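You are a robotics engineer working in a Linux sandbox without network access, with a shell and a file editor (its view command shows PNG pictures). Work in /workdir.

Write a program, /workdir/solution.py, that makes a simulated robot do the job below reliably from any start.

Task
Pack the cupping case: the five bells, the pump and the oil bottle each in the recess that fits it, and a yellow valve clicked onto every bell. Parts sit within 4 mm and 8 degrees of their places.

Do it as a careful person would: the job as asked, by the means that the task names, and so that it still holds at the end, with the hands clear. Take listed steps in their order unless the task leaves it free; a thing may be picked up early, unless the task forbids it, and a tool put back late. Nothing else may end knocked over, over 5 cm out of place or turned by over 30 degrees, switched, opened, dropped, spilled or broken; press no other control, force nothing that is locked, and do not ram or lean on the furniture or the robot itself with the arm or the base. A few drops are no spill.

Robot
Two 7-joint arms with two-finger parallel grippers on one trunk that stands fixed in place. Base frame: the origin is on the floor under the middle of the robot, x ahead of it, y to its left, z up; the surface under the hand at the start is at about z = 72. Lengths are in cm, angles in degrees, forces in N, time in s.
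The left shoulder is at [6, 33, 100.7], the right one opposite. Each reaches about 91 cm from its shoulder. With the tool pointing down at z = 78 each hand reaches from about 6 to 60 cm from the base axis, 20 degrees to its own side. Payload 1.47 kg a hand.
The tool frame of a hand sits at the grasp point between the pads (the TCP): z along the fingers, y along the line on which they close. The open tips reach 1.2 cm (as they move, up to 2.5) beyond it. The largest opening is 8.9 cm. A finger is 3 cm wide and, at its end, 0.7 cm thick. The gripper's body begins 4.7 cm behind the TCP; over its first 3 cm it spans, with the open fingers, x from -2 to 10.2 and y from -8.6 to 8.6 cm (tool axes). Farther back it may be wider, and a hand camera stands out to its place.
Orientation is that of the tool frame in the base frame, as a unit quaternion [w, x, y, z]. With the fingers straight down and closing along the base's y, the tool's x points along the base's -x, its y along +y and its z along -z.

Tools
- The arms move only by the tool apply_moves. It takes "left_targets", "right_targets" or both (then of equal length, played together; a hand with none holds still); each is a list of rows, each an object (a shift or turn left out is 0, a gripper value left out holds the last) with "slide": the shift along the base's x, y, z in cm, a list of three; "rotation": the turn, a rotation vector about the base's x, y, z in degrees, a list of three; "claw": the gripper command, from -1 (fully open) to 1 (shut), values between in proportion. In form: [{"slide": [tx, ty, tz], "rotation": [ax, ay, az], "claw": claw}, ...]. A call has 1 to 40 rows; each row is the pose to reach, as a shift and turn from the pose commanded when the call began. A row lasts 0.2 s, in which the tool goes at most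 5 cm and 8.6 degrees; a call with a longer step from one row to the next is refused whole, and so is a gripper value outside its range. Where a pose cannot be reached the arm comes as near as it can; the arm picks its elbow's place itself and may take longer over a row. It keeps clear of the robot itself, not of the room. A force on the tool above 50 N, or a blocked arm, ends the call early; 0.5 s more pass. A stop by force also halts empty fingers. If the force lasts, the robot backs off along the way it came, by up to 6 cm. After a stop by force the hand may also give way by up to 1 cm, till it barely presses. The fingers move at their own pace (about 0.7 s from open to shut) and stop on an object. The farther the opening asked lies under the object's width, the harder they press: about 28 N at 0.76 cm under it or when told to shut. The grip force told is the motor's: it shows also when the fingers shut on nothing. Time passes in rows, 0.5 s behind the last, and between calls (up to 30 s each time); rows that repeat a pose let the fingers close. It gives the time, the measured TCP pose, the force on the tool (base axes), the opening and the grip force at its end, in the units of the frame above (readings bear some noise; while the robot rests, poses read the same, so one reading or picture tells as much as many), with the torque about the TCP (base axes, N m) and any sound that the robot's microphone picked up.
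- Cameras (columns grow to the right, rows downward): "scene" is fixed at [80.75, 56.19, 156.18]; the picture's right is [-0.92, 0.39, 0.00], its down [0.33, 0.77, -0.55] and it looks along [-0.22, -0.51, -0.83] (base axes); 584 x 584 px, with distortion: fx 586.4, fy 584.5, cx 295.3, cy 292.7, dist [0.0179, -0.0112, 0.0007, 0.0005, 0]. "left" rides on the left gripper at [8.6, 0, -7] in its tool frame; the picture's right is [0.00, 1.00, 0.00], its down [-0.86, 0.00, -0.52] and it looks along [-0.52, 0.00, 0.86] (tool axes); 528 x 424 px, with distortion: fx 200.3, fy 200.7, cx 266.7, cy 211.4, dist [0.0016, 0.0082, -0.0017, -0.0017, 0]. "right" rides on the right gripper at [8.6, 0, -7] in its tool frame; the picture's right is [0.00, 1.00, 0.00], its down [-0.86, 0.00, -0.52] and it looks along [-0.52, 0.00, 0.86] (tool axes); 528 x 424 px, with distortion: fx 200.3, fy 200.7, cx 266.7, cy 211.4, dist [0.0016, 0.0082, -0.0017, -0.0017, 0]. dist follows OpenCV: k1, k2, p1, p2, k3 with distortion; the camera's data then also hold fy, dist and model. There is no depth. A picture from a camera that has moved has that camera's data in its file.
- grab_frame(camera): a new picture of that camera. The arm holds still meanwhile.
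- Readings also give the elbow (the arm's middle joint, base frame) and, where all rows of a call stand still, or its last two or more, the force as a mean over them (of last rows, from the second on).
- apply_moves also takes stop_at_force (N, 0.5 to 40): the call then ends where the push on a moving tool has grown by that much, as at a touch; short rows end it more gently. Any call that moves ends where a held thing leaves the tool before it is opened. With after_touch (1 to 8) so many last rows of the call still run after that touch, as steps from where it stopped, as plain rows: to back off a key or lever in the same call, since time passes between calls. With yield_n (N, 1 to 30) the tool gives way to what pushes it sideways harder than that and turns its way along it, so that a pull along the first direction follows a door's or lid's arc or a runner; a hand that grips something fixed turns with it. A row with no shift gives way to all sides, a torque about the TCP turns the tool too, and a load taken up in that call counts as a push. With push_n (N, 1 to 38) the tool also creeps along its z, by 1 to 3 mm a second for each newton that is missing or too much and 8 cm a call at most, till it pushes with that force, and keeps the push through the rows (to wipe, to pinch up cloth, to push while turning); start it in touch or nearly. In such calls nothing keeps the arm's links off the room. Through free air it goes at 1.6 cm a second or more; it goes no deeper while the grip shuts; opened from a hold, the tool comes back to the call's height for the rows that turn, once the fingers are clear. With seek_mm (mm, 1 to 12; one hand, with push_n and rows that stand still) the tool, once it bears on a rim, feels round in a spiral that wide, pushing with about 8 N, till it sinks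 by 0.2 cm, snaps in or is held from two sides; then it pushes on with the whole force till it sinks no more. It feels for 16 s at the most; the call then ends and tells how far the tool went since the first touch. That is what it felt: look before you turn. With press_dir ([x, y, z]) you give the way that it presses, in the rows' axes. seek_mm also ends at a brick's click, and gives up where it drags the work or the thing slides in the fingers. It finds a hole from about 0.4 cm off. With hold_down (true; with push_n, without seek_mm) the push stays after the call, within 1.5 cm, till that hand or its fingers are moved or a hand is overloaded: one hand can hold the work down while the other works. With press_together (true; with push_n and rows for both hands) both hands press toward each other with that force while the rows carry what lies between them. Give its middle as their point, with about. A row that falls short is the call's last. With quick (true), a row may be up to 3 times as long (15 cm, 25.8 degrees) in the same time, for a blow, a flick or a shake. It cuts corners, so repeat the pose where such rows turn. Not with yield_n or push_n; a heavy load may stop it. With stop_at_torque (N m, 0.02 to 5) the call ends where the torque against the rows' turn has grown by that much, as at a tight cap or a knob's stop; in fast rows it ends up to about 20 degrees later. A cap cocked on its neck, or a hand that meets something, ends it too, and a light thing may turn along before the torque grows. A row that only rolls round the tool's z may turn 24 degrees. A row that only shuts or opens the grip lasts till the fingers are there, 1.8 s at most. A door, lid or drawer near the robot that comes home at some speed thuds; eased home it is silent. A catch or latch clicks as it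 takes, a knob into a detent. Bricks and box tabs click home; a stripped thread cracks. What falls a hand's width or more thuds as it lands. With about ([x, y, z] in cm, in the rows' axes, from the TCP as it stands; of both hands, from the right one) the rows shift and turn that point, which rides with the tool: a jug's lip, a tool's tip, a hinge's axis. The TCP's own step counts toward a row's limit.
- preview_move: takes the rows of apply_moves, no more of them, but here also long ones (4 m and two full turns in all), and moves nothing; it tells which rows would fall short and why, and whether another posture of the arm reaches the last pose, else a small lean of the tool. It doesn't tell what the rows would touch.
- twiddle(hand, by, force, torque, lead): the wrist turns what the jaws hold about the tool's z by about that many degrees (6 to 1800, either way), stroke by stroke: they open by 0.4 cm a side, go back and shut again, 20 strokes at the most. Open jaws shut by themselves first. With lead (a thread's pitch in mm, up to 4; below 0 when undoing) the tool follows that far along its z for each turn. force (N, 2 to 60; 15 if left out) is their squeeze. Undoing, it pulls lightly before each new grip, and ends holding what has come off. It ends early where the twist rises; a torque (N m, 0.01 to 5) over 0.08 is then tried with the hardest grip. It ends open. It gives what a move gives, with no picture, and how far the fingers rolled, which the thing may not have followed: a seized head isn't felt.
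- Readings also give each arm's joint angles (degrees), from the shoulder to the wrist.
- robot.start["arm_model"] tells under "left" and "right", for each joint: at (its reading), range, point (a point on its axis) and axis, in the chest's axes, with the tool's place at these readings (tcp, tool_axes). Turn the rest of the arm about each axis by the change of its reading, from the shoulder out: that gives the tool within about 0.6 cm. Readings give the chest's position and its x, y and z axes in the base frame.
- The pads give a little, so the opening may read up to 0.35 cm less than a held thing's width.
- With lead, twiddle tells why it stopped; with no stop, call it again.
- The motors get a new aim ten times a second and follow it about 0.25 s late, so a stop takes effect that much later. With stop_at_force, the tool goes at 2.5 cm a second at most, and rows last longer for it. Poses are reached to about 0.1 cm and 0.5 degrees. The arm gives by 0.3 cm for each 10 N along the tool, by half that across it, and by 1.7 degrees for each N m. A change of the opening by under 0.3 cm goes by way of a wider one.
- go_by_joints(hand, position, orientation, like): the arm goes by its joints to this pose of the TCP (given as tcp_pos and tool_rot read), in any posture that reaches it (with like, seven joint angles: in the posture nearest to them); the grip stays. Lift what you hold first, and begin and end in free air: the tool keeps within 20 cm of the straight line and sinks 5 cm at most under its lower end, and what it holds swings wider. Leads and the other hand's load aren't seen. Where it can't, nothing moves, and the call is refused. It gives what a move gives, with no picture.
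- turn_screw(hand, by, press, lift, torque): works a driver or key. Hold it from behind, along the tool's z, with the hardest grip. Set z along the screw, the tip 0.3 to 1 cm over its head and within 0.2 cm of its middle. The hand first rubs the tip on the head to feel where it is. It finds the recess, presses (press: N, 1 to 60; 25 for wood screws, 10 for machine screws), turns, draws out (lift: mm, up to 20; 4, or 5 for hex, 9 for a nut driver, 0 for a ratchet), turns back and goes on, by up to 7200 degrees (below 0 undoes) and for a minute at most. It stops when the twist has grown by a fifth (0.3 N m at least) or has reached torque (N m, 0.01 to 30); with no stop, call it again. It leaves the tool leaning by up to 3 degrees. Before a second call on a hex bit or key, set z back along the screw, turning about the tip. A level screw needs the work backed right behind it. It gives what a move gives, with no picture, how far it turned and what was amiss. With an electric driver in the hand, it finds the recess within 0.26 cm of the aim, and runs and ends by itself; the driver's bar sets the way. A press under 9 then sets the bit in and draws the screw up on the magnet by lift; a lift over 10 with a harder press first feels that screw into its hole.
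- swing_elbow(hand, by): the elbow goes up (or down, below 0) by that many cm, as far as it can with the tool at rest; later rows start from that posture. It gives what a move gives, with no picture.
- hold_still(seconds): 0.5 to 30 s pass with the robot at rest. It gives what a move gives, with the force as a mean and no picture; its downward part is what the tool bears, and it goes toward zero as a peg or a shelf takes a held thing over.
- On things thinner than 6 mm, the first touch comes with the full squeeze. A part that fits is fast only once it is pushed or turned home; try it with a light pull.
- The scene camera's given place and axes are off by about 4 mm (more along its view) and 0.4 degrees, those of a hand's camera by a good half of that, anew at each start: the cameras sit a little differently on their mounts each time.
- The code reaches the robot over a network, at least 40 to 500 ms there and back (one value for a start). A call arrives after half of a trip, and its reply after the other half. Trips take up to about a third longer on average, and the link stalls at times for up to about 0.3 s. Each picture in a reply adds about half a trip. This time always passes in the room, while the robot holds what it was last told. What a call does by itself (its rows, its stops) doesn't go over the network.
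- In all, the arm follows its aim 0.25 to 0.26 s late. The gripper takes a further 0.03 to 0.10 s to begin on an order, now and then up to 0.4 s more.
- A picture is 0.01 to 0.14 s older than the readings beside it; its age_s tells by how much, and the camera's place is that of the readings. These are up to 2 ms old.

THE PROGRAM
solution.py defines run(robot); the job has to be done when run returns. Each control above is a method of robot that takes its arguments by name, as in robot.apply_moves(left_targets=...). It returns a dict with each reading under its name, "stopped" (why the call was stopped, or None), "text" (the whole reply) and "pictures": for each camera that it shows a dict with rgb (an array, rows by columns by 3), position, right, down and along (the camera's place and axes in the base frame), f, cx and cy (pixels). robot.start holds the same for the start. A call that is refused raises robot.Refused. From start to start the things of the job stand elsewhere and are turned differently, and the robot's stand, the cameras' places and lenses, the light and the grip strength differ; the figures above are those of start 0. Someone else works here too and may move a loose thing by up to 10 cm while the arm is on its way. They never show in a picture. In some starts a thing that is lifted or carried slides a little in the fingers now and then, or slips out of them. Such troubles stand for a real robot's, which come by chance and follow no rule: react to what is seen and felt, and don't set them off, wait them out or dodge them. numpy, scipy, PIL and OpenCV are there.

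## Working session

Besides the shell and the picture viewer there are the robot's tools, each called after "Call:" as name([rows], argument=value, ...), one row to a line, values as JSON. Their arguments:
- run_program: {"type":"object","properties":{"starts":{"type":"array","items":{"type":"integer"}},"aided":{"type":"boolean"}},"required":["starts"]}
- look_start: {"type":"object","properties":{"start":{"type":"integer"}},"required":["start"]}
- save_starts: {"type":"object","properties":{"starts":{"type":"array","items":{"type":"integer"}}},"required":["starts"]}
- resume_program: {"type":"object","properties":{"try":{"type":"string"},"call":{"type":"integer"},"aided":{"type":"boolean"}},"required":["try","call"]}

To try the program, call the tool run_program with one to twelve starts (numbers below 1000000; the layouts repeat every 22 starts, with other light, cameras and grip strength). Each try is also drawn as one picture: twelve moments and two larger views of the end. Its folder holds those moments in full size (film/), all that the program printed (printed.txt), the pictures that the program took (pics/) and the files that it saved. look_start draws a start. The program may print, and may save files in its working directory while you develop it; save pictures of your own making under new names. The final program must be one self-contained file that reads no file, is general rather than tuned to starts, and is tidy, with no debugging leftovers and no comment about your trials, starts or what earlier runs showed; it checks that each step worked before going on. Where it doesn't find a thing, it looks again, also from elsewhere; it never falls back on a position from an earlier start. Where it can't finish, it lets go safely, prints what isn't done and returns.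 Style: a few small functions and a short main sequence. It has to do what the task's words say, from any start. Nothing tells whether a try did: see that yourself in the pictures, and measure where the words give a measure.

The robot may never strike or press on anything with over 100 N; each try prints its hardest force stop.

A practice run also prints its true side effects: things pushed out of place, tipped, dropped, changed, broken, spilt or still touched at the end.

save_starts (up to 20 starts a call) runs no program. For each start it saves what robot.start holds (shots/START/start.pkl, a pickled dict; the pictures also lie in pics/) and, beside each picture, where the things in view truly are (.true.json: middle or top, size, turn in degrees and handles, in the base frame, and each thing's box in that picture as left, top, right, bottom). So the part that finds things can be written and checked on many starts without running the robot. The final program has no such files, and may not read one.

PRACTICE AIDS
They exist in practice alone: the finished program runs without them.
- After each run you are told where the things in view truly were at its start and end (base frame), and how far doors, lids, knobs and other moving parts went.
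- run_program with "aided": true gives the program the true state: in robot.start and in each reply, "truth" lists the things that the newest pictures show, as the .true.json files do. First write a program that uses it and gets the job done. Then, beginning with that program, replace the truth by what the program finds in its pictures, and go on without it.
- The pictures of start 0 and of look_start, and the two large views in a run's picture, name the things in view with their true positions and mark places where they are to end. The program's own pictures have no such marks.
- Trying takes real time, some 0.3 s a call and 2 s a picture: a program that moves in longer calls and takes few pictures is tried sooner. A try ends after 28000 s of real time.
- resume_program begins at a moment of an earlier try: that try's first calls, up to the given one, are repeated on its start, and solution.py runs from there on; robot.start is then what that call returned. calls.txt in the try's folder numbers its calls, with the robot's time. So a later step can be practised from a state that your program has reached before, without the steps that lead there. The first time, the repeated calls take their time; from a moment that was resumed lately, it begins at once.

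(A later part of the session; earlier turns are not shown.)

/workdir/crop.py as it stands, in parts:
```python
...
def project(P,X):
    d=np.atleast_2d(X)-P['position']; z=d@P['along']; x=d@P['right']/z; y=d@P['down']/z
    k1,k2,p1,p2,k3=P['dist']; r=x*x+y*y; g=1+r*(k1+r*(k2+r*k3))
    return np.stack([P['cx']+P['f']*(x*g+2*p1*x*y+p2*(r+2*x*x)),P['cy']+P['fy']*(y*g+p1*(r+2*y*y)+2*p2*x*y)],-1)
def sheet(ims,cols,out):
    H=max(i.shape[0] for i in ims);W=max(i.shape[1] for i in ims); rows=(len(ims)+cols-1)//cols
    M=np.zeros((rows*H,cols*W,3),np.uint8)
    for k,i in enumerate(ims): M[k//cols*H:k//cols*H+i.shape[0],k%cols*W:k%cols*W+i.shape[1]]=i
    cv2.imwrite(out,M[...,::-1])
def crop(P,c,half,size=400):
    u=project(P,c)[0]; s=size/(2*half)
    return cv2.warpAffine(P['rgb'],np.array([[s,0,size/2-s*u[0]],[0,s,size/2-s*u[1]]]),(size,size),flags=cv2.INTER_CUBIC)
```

View /workdir/v/m1.png

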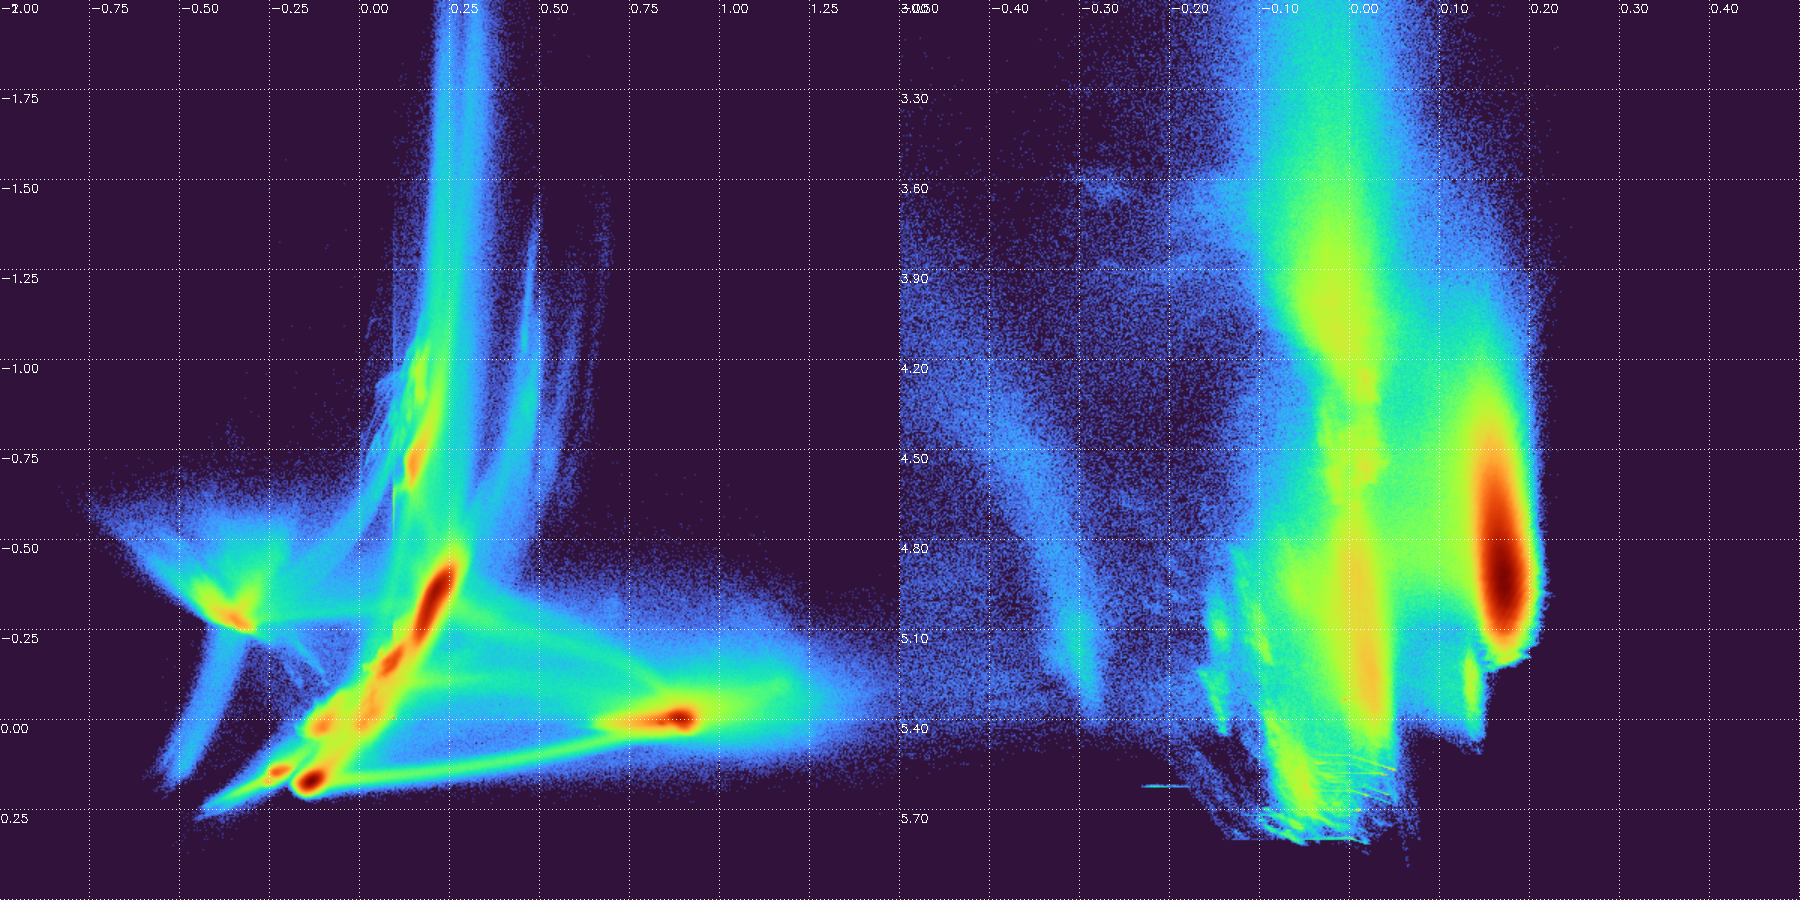

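```bash
cd /workdir && ls -la && cat lib.py && cat crop.py && cat col2.py && cat ba.py
```

```text
total 64
drwxr-xr-x  8 agent agent 4096 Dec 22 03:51 .
drwxr-xr-x 22 root  root  4096 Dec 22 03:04 ..
drwxr-xr-x  2 agent agent 4096 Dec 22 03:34 __pycache__
-rw-r--r--  1 agent agent 3921 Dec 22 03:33 ba.py
-rw-r--r--  1 agent agent 1600 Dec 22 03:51 col.py
-rw-r--r--  1 agent agent 1506 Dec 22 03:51 col2.py
-rw-r--r--  1 agent agent  800 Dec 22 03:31 crop.py
-rw-r--r--  1 agent agent 3295 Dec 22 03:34 lib.py
-rw-r--r--  1 agent agent  551 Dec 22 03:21 mont.py
drwxr-xr-x  2 agent agent 4096 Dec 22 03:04 pics
drwxr-xr-x 18 agent agent 4096 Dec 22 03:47 runs
drwxr-xr-x 42 agent agent 4096 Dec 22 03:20 shots
-rw-r--r--  1 agent agent 1470 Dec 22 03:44 solution.py
drwxr-xr-x  3 agent agent 4096 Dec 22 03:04 start0
-rw-r--r--  1 agent agent  555 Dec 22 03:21 tab.py
drwxr-xr-x  2 agent agent 4096 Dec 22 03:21 v
import numpy as np, pickle, os, sys, time, cv2
from scipy.spatial.transform import Rotation as Rot
np.set_printoptions(precision=2,suppress=True,linewidth=160)
SG={'left':1,'right':-1}
def frame(az,tilt):
    a,t=np.radians([az,tilt]); h=np.array([np.cos(a),np.sin(a),0]); u=np.array([0,0,1.])
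    z=h*np.sin(t)-u*np.cos(t); x=h*np.cos(t)+u*np.sin(t)
    return np.column_stack([x,np.cross(z,x),z])
def quat(R): q=Rot.from_matrix(R).as_quat(); return [float(q[3]),*map(float,q[:3])]
def pose(r,h):
    q=r[h+'_tool_rot']; return np.array(r[h+'_tcp_pos']),Rot.from_quat([*q[1:],q[0]]).as_matrix()
def radial(h,c): return np.degrees(np.arctan2(c[1]-33*SG[h],c[0]-6))
def tip(w): return 1.2+np.sqrt(5.5**2-(3.5465-(8.89-w)/2)**2)-4.204
def claw(w): return float(np.clip(1-2*w/8.88,-1,1))
class B:
    def __init__(s,robot):
        s.robot=robot; s.r=robot.start; s.log=[]; s.cmd={h:pose(s.r,h) for h in SG}
    def joints(s,h,p,R,like=[0,-30,0,145,0,45,0]):
        s.r=s.robot.go_by_joints(hand=h,position=list(map(float,p)),orientation=quat(R),like=like); s.cmd[h]=(np.array(p,float),R)
    def show(s,h,tag=''):
        p,R=s.cmd[h]; p1,R1=pose(s.r,h)
        extra=[l for l in s.r['text'].split('\n') if not l.startswith(('time_s','left_','right_','chest'))]
        print(tag,h,s.r['time_s'],p1,'err',p1-p,Rot.from_matrix(R1@R.T).as_rotvec(degrees=True),'F',s.r[h+'_ft_force'],'w',s.r[h+'_width'],s.r[h+'_finger_force'],s.r['stopped'],np.round(s.r[h+'_joint angles']).astype(int),extra)
    def move(s,h,p,R=None,claw=None,step=4,hold=0,quiet=False,**k):
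        p0,R0=s.cmd[h]; R=R0 if R is None else R; d=np.array(p)-p0; w=Rot.from_matrix(R@R0.T).as_rotvec(degrees=True)
        n=int(max(1,np.ceil(np.linalg.norm(d)/step),np.ceil(np.linalg.norm(w)/8)))
        rows=[dict(slide=list(d*min(i,n)/n),rotation=list(w*min(i,n)/n),**({} if claw is None else {'claw':claw})) for i in range(1,n+1+hold)]
        s.r=s.robot.apply_moves(**{h+'_targets':rows},**k); s.cmd[h]=(np.array(p,float),R)
        if not quiet or s.r['stopped']: s.show(h,'move')
        if s.r['stopped'] or 'push_n' in k: s.cmd[h]=pose(s.r,h)
    def still(s,h,t=0.5):
        s.r=s.robot.hold_still(seconds=t); s.show(h,'still')
    def pic(s,c,tag=''):
        r=s.robot.grab_frame(camera=c); P=r['pictures'][c]; P['tag']=tag; P['cam']=c; P['truth']=r.get('truth')
        if c!='scene': P['tool']=pose(s.r,c); P['cmd']=s.cmd[c]; P['width']=s.r[c+'_width']
        s.log.append(P); return P
    def save(s): pickle.dump(s.log,open('log.pkl','wb'))
def things(T,key): return [t for t in T if key in t['name']]
REC={'largest':(4.15,8.93),'large c':(4.73,-.5),'medium':(4.75,-9.45),'small c':(-3,9.92),'smallest':(-2.21,2.97),'bottle':(-1.81,-10.02),'pump':(-7.2,-.5)}
def exact(b,h,p,R=None,n=2,**k):
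    p=np.array(p,float); b.move(h,p,R,hold=1,**k); R=b.cmd[h][1]
    for i in range(n):
        e=p-pose(b.r,h)[0]
        if np.linalg.norm(e)<.04: break
        b.move(h,b.cmd[h][0]+e,quiet=True,hold=1); print('   corr',e,'->',p-pose(b.r,h)[0])
def up(z): return np.array([0,0,z*1.])
def truth(b,h,key):
    P=b.pic(h,key); print('TRUTH',[(t['name'][:9],t['centre'],t['yaw'],t['tilt']) for t in things(P['truth'],key)])
def rel(b,h,d,**k): b.move(h,b.cmd[h][0]+d,**k)
def grip(b,h,w): b.move(h,b.cmd[h][0],claw=claw(w))
import pickle,cv2,numpy as np,sys
def project(P,X):
    d=np.atleast_2d(X)-P['position']; z=d@P['along']; x=d@P['right']/z; y=d@P['down']/z
    k1,k2,p1,p2,k3=P['dist']; r=x*x+y*y; g=1+r*(k1+r*(k2+r*k3))
    return np.stack([P['cx']+P['f']*(x*g+2*p1*x*y+p2*(r+2*x*x)),P['cy']+P['fy']*(y*g+p1*(r+2*y*y)+2*p2*x*y)],-1)
def sheet(ims,cols,out):
    H=max(i.shape[0] for i in ims);W=max(i.shape[1] for i in ims); rows=(len(ims)+cols-1)//cols
    M=np.zeros((rows*H,cols*W,3),np.uint8)
    for k,i in enumerate(ims): M[k//cols*H:k//cols*H+i.shape[0],k%cols*W:k%cols*W+i.shape[1]]=i
    cv2.imwrite(out,M[...,::-1])
def crop(P,c,half,size=400):
    u=project(P,c)[0]; s=size/(2*half)
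    return cv2.warpAffine(P['rgb'],np.array([[s,0,size/2-s*u[0]],[0,s,size/2-s*u[1]]]),(size,size),flags=cv2.INTER_CUBIC)
from crop import *
import glob
def gains(ims):
    px=np.concatenate([i[:240:3,::3].reshape(-1,3) for i in ims]).astype(float)+1
    a,b=np.log(px[:,0]/px[:,1]),np.log(px[:,2]/px[:,1])
    wood=np.median(px[(a>0)&(a<.45)&(b<-.12)&(b>-.7)],0); board=np.median(px[(b-a>.1)&(b>0)],0)
    return np.sqrt(np.array([190,155,110])/wood*np.array([96,110,130])/board)
H=np.zeros((600,600)); H2=np.zeros((600,600))
for f in sorted(glob.glob('runs/007*/log.pkl')):
    L=pickle.load(open(f,'rb'))
    for cam in ('left','right'):
        g=gains([P['rgb'] for P in L if P['cam']==cam and P['tag']=='survey'])
        for P in L:
            if P['cam']!=cam: continue
            px=cv2.GaussianBlur(P['rgb'].astype(np.float32),(0,0),.7)[:365].reshape(-1,3)*g+4
            a,b,l=np.log(px[:,0]/px[:,1]),np.log(px[:,2]/px[:,1]),np.log(px.max(1))
            ok=l>4
            H+=np.histogram2d(b[ok],a[ok],600,[[-2,.5],[-1,1.5]])[0]
            k=(abs(a+.08)<.12)
            H2+=np.histogram2d(l[k],b[k],600,[[3,6],[-.5,.5]])[0]
ims=[]
for h,xs,ys in ((H,(-1,1.5),(-2,.5)),(H2,(-.5,.5),(3,6))):
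    im=cv2.applyColorMap((np.log1p(h)/np.log1p(h.max())*255).astype(np.uint8),cv2.COLORMAP_TURBO)[...,::-1]; im=cv2.resize(im,(900,900))
    for k in range(11):
        cv2.putText(im,'%.2f'%(xs[0]+(xs[1]-xs[0])*k/10),(k*90,12),0,.4,(255,255,255)); cv2.putText(im,'%.2f'%(ys[0]+(ys[1]-ys[0])*k/10),(0,k*90+12),0,.4,(255,255,255))
        im[k*90-1,::4]=255; im[::4,k*90-1]=255
    ims.append(im)
sheet(ims,2,'v/m1.png')
from crop import *
from scipy.optimize import least_squares
from scipy.spatial.transform import Rotation as Rot
from scipy.ndimage import map_coordinates, gaussian_filter1d
np.set_printoptions(precision=3,suppress=True,linewidth=160)
L=pickle.load(open(sys.argv[1],'rb')); L=[P for P in L if P['tag']=='case']
c0=[t['centre'] for P in L for t in P['truth'] if 'case' in t['name']][0]
G0=np.array([4.1,9.05,3.03, 4.6,-.45,2.68, 4.6,-9.4,2.33, -3.05,10,1.98, -2.25,3.05,1.63, -1.9,-9.85,1.15,1.45, -7.3,7.3,-6.6,-8.05,1.35,2.4, 10.5,14])
def model(G):
    P=[];N=[]
    for x,y,r in G[:15].reshape(5,3):
        a=np.linspace(0,2*np.pi,32,endpoint=False); n=np.c_[np.cos(a),np.sin(a)]; P.append([x,y]+r*n); N.append(-n)
    def seg(a,b,n,k):
        t=np.linspace(.15,.85,k)[:,None]; P.append(np.array(a)*(1-t)+np.array(b)*t); N.append(np.tile(n,(k,1)))
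    x,y,a,b=G[15:19]
    for s in (1,-1): seg([x+s*a,y-b],[x+s*a,y+b],[-s,0],5); seg([x-a,y+s*b],[x+a,y+s*b],[0,-s],5)
    x,y0,y1,y2,a,b=G[19:25]
    for s in (1,-1): seg([x+s*a,y0],[x+s*a,y1],[-s,0],16); seg([x+s*b,y1],[x+s*b,y2],[-s,0],3); seg([x+s*(a+.2),y1],[x+s*(b-.2),y1],[0,-1],2)
    seg([x-a,y0],[x+a,y0],[0,-1],5); seg([x-b,y2],[x+b,y2],[0,1],8)
    a,b=G[25:27]
    for s in (1,-1): seg([s*a,-b],[s*a,b],[s,0],24); seg([-a,s*b],[a,s*b],[0,s],20)
    return np.concatenate(P),np.concatenate(N)
def cam(P,m):
    A=np.c_[P['right'],P['down'],P['along']]; Q=dict(P); Q['position']=P['position']+A@m[:3]; A=A@Rot.from_rotvec(m[3:6],degrees=True).as_matrix()
    Q['right'],Q['down'],Q['along']=A.T; return Q
def world(p,c):
    a=np.radians(c[3]); return np.c_[p@np.array([[np.cos(a),np.sin(a)],[-np.sin(a),np.cos(a)]])+c[:2],np.full(len(p),c[2])]
def unpack(v): return v[:4],{'left':v[4:10],'right':v[10:16]},v[16:]
v=np.r_[c0[0],c0[1],75.5,0,np.zeros(12),G0]
mode=sys.argv[2]
for it,rng in enumerate([.6,.4,.25,.2,.2]):
    c,M,G=unpack(v); p,n=model(G); obs=[]
    for P in L:
        Q=cam(P,M[P['cam']]); im=P['rgb'].astype(float); ch=im[...,0]-im[...,1]
        u=project(Q,world(p,c)); d=project(Q,world(p+.01*n,c))-u; t=project(Q,world(p+.01*n[:,::-1]*[1,-1],c))-u
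        nn=t[:,::-1]*[1,-1]; nn/=np.linalg.norm(nn,axis=1)[:,None]; sc=(nn*d).sum(1); nn*=np.sign(sc)[:,None]
        K=max(2,rng*np.median(abs(sc))*100); s=np.arange(-K-1,K+1.01,.25)
        S=u[:,None]+s[None,:,None]*nn[:,None]
        f=lambda ch:map_coordinates(ch,[S[...,1],S[...,0]],order=1)
        pr=f(ch); red=(pr[:,0]>.4*f(im[...,0])[:,0])&(pr[:,0]>40)
        if mode=='R': pr[:-88]=f(im[...,0])[:-88]
        g=-gaussian_filter1d(pr,3,axis=1,order=1,mode='nearest')*4
        k=g.argmax(1); ok=(k>1)&(k<len(s)-2)&(g.max(1)>3)&red&(u>5).all(1)&(u<[523,419]).all(1)&(f(im[...,0]).min(1)>25)
        k=k.clip(1,len(s)-2); i=np.arange(len(k)); a,b_,cc=g[i,k-1],g[i,k],g[i,k+1]
        off=s[k]+.25*.5*(a-cc)/(a-2*b_+cc-1e-9)
        obs.append((ok,(u+off[:,None]*nn)[ok],nn[ok]))
    def res(v,split=False):
        c,M,G=unpack(v); X=world(model(G)[0],c)
        r=[((project(cam(P,M[P['cam']]),X[ok])-u)*nn).sum(1) for P,(ok,u,nn) in zip(L,obs)]
        return r if split else np.concatenate(r)
    v=least_squares(res,v,loss='cauchy',f_scale=.4).x
    print(len(res(v)),np.median(abs(res(v))))
c,M,G=unpack(v); print(c,M); print(G[:15].reshape(5,3)); print(G[15:])
print([round(float(np.median(abs(r))),2) for r in res(v,True)])
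for P in L[:3]+L[10:13]:
    p,R=P['tool']; print(R.T@(P['position']-p), (R.T@np.c_[P['right'],P['down'],P['along']]).T.ravel())
X=world(model(G)[0],c)
for P,(ok,u,nn) in zip(L,obs):
    Q=cam(P,M[P['cam']])
    f=lambda d:((project(Q,world(model(G)[0],c+d))[ok]-u)*nn).sum(1)
    s=least_squares(f,np.zeros(4),loss='cauchy',f_scale=.4)
    f6=lambda d:((project(cam(Q,d),X[ok])-u)*nn).sum(1)
    s6=least_squares(f6,np.zeros(6),loss='cauchy',f_scale=.4)
    print(P['cam'],s.x,round(np.median(abs(s.fun)),2),s6.x,round(np.median(abs(s6.fun)),2))
```

```bash
cd /workdir && cat solution.py && cat tab.py && cat mont.py && python -c "import numpy, scipy, cv2, sys; print(numpy.__version__, scipy.__version__, cv2.__version__, sys.version)" && nproc && free -g
```

```text
import sys; sys.path.insert(0,'/workdir')
from lib import *
def run(robot):
    t0=time.time()
    b=B(robot); T=list(robot.start['truth'])
    for h in SG:
        p,R=b.cmd[h]
        if p[2]<98: b.move(h,[p[0],p[1],98],quiet=True)
        b.joints(h,[40,SG[h]*40,100],frame(0,10),like=[0,-30,0,145,0,45,0])
    T+=b.pic('scene','scene')['truth']
    case=np.array((things(T,'case')+[dict(centre=[67.5,1,74])])[0]['centre'])
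    for h in SG:
        s=SG[h]
        for x,y,z,daz,tilt in [(-22,26,93,0,25),(3,26,91,0,35),(6,4,90,0,35),(-6,0,86,60,15),(-6,0,86,-60,15),(-24,2,92,0,25)]:
            p=case+[x,s*y,0]; p[2]=z
            b.move(h,p,frame(radial(h,p)+daz,tilt),quiet=True,hold=1); T+=b.pic(h,'survey')['truth']
        done=[]
        for t in sorted(T,key=lambda t:t['centre'][0]):
            if not any(k in t['name'] for k in ('bell','valve','pump','bottle')): continue
            c=np.array(t['centre'])
            if (c[1]>0)!=(s>0) or any(np.linalg.norm(c-d)<9 for d in done): continue
            done.append(c)
            d=np.hypot(c[1]-33*s,c[0]-6); R=frame(radial(h,c),np.interp(d,[35,45,75,85],[10,30,30,45]))
            for side in (-4,4):
                p=c+R[:,1]*side-R[:,0]*(2+max(0,d-78)); p[2]=85
                b.move(h,p,R,quiet=True,hold=1); P=b.pic(h,'close'); P['about']=c
        b.move(h,[70,s*20,90],quiet=True)
        b.move(h,[40,s*40,100],frame(0,10),quiet=True)
    b.save(); print('real',time.time()-t0,len(b.log))
import json,sys,glob
for s in range(int(sys.argv[1]),int(sys.argv[2])):
    seen={}
    for c in ['scene','left','right']:
        for t in json.load(open(f'shots/{s}/pics/000_{c}.true.json'))['things']:
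            seen.setdefault((t['name'],tuple(t.get('centre',[0]))),(t,[]))[1].append(c[0])
    print('START',s, json.load(open(f'shots/{s}/pics/000_scene.json'))['position'])
    for k,(t,cs) in sorted(seen.items()):
        print('  ',t['name'][:24].ljust(24),t.get('centre'),t.get('size'),t.get('yaw'),t.get('tilt'),t.get('foot_top_z'),''.join(cs))
import sys,cv2,numpy as np
out=sys.argv[1]; cols=int(sys.argv[2]); sc=float(sys.argv[3]); fs=sys.argv[4:]
ims=[]
for f in fs:
    im=cv2.imread(f); im=cv2.resize(im,None,fx=sc,fy=sc,interpolation=cv2.INTER_CUBIC if sc>1 else cv2.INTER_AREA)
    cv2.putText(im,f[-32:],(3,12),0,0.4,(0,255,0),1); ims.append(im)
H=max(i.shape[0] for i in ims);W=max(i.shape[1] for i in ims)
rows=(len(ims)+cols-1)//cols
M=np.zeros((rows*H,cols*W,3),np.uint8)
for k,i in enumerate(ims): M[k//cols*H:k//cols*H+i.shape[0],k%cols*W:k%cols*W+i.shape[1]]=i
cv2.imwrite(out,M)
2.3.5 1.16.1 4.12.0 3.13.15 (main, Aug  5 2026, 12:25:43) [GCC 15.3.0]
2
               total        used        free      shared  buff/cache   available
Mem:               3           0           3           0           0           3
Swap:              0           0           0
```

View /workdir/start0/pics/000_scene.png

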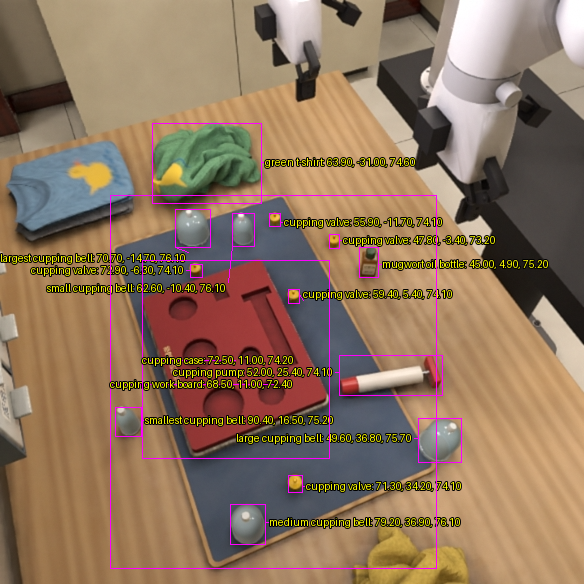

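```bash
cd /workdir && python - <<'E'
import json
for s in range(22):
    seen={}
    for c in ['scene','left','right']:
      for ss in (s,s+22):
        if ss>39: continue
        for t in json.load(open(f'shots/{ss}/pics/000_{c}.true.json'))['things']:
            seen.setdefault((t['name'],tuple(round(x) for x in t.get('centre',[0]))),t)
    out=[]
    for k,t in sorted(seen.items()):
        n=t['name']
        if not any(w in n for w in('bell','valve','pump','bottle','case')): continue
        c=t['centre']; nm=n.replace('cupping ','').replace(' bell','').replace('yellow ','')[:8]
        out.append(f"{nm}({c[0]:.0f},{c[1]:.0f}"+(f",t{t['tilt']:.0f}" if t.get('tilt',0)>3 else '')+(f",y{t['yaw']:.0f}" if ('pump' in n or 'bottle' in n or t.get('tilt',0)>50) else '')+")")
    print(s,' '.join(out))
E
```

```text
0 case(72,11) pump(52,25,y168) valve(48,-3) valve(56,-12) valve(59,5) valve(71,34) valve(73,-6) large(50,37,t14) largest(71,-15) medium(79,37) mugwort (45,5,y153) small(63,-10) smallest(90,16)
1 case(68,11) pump(42,27,t5,y18) valve(42,15) valve(44,20,t90,y-87) valve(47,-14) valve(50,6) valve(62,-7) large(83,34,t11) largest(64,-16) medium(74,47,t91,y22) mugwort (42,2,t90,y-44) small(54,-12) smallest(42,-5,t91,y-88)
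2 case(68,6) pump(45,29,t13,y39) valve(47,16) valve(57,26) valve(70,-13) valve(79,-14) valve(86,2) large(90,10) largest(51,-21) medium(74,33) mugwort (41,6,t90,y-92) small(37,-10) smallest(49,-10)
3 case(68,1) pump(43,26,t7,y14) valve(40,16) valve(43,-5) valve(49,-21) valve(72,-31,t90,y31) valve(84,-14,t126,y-27) large(69,24) largest(67,-19) medium(83,18) mugwort (62,28,y29) small(34,1) smallest(59,-18)
4 case(68,-4) pump(80,22,y76) valve(42,6) valve(54,4) valve(55,-36,t126,y37) valve(58,-24) valve(69,-29) large(58,24) largest(82,-24,t15) medium(69,18) mugwort (50,12,y-7) small(38,-4) smallest(51,-18)
5 case(68,6) pump(45,20,t17,y32) valve(41,-8) valve(56,-12) valve(63,-14) valve(68,30) valve(83,2) large(75,37,t16) largest(73,-14) medium(86,35) mugwort (60,31,y-43) small(66,-22) smallest(47,6)
6 case(68,-4) pump(44,10,t11,y15) valve(40,-3) valve(55,-25) valve(61,-36,t86,y167) valve(64,-26) valve(65,-32) large(52,23) largest(49,-30) medium(72,18) mugwort (54,16,y-77) small(48,-10) smallest(86,-26,t91,y-91)
7 case(68,6) pump(38,4,y-12) valve(42,-3) valve(47,23) valve(54,2) valve(70,27) valve(71,-19) large(50,30) largest(43,-14,t10) medium(57,31) mugwort (79,34,y5) small(50,-6) smallest(71,-14)
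8 case(68,6) pump(44,19,t12,y-9) valve(47,-18) valve(47,26) valve(54,-10) valve(61,24) valve(70,-13) large(56,33) largest(78,-14) medium(89,30) mugwort (77,32,y-36) small(53,-19) smallest(48,-6)
9 case(68,1) pump(44,21,t5,y136) valve(44,-21,t90,y-82) valve(44,10,t90,y-82) valve(59,-29) valve(63,-18) valve(85,-1) large(86,19) largest(70,-20) medium(73,26) mugwort (66,21,y86) small(54,-23) smallest(87,-21)
10 case(68,6) pump(49,31,y26) valve(39,4) valve(48,9) valve(53,-22) valve(63,-20) valve(85,-1) large(83,31,t11) largest(77,-22) medium(87,11) mugwort (41,20,y-142) small(50,-5) smallest(53,2)
11 case(68,1) pump(51,23,y91) valve(37,17) valve(39,-4) valve(47,-20) valve(48,8) valve(85,-14) large(84,33) largest(75,-21) medium(68,24) mugwort (61,32,y9) small(50,-1) smallest(90,-19)
12 case(72,11) pump(64,35,y-11) valve(43,-1) valve(48,-6) valve(49,7,t126,y15) valve(72,-7) valve(85,29) large(77,39) largest(77,-15) medium(42,25) mugwort (43,16,y-113) small(62,-11) smallest(58,-18)
13 case(68,6) pump(44,30,t4,y-128) valve(38,5) valve(45,-5) valve(52,-16) valve(53,22) valve(62,-11) large(66,34) largest(84,-13) medium(79,26) mugwort (69,24,y-155) small(42,-18) smallest(72,-26,t91,y11)
14 case(68,6) pump(50,10,y-88) valve(36,12) valve(40,24) valve(52,22) valve(66,-17) valve(73,-16) large(70,27) largest(84,-20) medium(54,26) mugwort (73,39,t90,y76) small(49,-18) smallest(58,-17)
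15 case(68,6) pump(43,24,t6,y-39) valve(40,2) valve(43,-17) valve(53,10) valve(69,31) valve(73,32) large(60,29) largest(84,2) medium(87,13) mugwort (42,7,t90,y-94) small(41,-5,t91,y86) smallest(55,-16)
16 case(68,6) pump(40,26,y-73) valve(42,-9) valve(42,15) valve(45,-16,t90,y-85) valve(45,9) valve(45,10) valve(59,28) large(52,7) largest(58,-22) medium(78,32) mugwort (64,24,y69) small(68,-21) smallest(76,-20)
17 case(68,1) pump(52,20,y-84) valve(38,10) valve(41,16) valve(45,3) valve(48,-4) valve(54,8) large(73,25) largest(73,-18) medium(87,31,t111,y28) mugwort (61,23,y-136) small(64,-20) smallest(51,3)
18 case(68,-4) pump(48,15,y-89) valve(36,-4) valve(39,-13) valve(44,-7,t90,y87) valve(67,-36,t126,y-146) valve(83,4,t90,y96) large(57,23) largest(66,-25) medium(79,23) mugwort (76,17,y-154) small(41,-4,t91,y55) smallest(47,-18)
19 case(68,6) pump(44,20,t5,y171) valve(41,7) valve(45,-14,t90,y86) valve(47,-22) valve(57,-18) valve(65,-15) large(50,30) largest(89,8) medium(73,33) mugwort (58,24,y-53) small(52,-19) smallest(85,-12,t91,y-91)
20 case(68,11) pump(52,30,y-84) valve(47,13) valve(54,-1) valve(58,36) valve(70,31) valve(72,-17) large(43,36) largest(83,-8,t10) medium(80,34) mugwort (66,37,y-46) small(53,-18) smallest(62,-14)
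21 case(68,11) pump(49,33,y-101) valve(41,12) valve(47,5) valve(60,-16) valve(65,-19) valve(84,19) large(61,36) largest(87,4) medium(78,31) mugwort (51,22,y158) small(44,-1) smallest(51,-10)
```

```bash
cd /workdir && python - <<'E'
from crop import *
L=pickle.load(open('runs/005_start1/log.pkl','rb'))
ims=[]
for P in L:
    if P['tag']=='case': continue
    print(P['tag'],P['cam'],np.round(P['position'],1),np.round(P['along'],2))
keys=[]
for P in L:
    if P['tag']=='case' or P['cam']=='scene': continue
    T=P['truth']
    T=[t for t in T if any(k in t['name'] for k in ('bell','valve','pump','bottle'))]
    t=min(T,key=lambda t:np.linalg.norm(project(P,np.array(t['centre']))[0]-[266,211]))
    c=np.array(t['centre']); d=np.linalg.norm(c-P['position'])
    print(t, round(d,1))
    ims.append(crop(P,c,max(t['size'])*.75*200/d,380))
sheet(ims,4,'v/m1.png')
E
```

```text
medium left [81.1 48.2 88.6] [-0.19 -0.04 -0.98]
valve left [51.6 17.5 83.6] [-0.49  0.16 -0.86]
valve left [48.4 11.3 83.6] [-0.46  0.23 -0.86]
valve left [43.5 13.6 83.7] [-0.46  0.23 -0.86]
pump left [46.1 26.5 87.2] [-0.35  0.06 -0.93]
bottle right [43.9  4.8 86.7] [-0.25 -0.25 -0.93]
smallest right [44.8 -3.1 86.4] [-0.28 -0.22 -0.93]
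largest right [ 72.4 -13.2  88.9] [-0.49 -0.15 -0.86]
largest right [ 78.  -11.4  89. ] [-0.49 -0.15 -0.86]
small c right [64.8 -6.8 89.1] [-0.47 -0.21 -0.86]
{'name': 'medium cupping bell', 'centre': [73.9, 46.6, 74.2], 'size': [4.4, 4.4, 6.4], 'yaw': 22.0, 'tilt': 91, 'foot_top_z': [71.3, 77.0]} 16.2
{'name': 'cupping valve', 'centre': [44.5, 19.8, 72.9], 'size': [1.9, 1.9, 2.5], 'yaw': -87.0, 'tilt': 90, 'foot_top_z': [71.6, 74.2]} 13.1
{'name': 'cupping valve', 'centre': [41.7, 14.6, 73.2], 'size': [1.9, 1.9, 2.5], 'yaw': -17.0, 'tilt': 0, 'foot_top_z': [72.0, 74.5]} 12.8
{'name': 'cupping valve', 'centre': [41.7, 14.6, 73.2], 'size': [1.9, 1.9, 2.5], 'yaw': -17.0, 'tilt': 0, 'foot_top_z': [72.0, 74.5]} 10.7
{'name': 'cupping pump', 'centre': [41.7, 27.2, 73.7], 'size': [15.0, 4.6, 2.5], 'yaw': 18.0, 'tilt': 5, 'foot_top_z': [71.8, 75.7]} 14.3
{'name': 'mugwort oil bottle', 'centre': [41.8, 2.2, 73.3], 'size': [2.7, 2.1, 6.5], 'yaw': -44.0, 'tilt': 90, 'foot_top_z': [72.0, 74.7]} 13.8
{'name': 'smallest cupping bell', 'centre': [42.1, -5.1, 73.4], 'size': [3.0, 3.0, 6.4], 'yaw': -88.0, 'tilt': 91, 'foot_top_z': [71.2, 75.6]} 13.4
{'name': 'largest cupping bell', 'centre': [64.2, -15.5, 76.1], 'size': [5.8, 5.8, 6.4], 'yaw': -9.0, 'tilt': 0, 'foot_top_z': [72.9, 79.3]} 15.4
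{'name': 'largest cupping bell', 'centre': [64.2, -15.5, 76.1], 'size': [5.8, 5.8, 6.4], 'yaw': -9.0, 'tilt': 0, 'foot_top_z': [72.9, 79.3]} 19.3
{'name': 'small cupping bell', 'centre': [53.5, -12.1, 76.1], 'size': [3.7, 3.7, 6.4], 'yaw': -13.0, 'tilt': 0, 'foot_top_z': [72.9, 79.3]} 18.0
```

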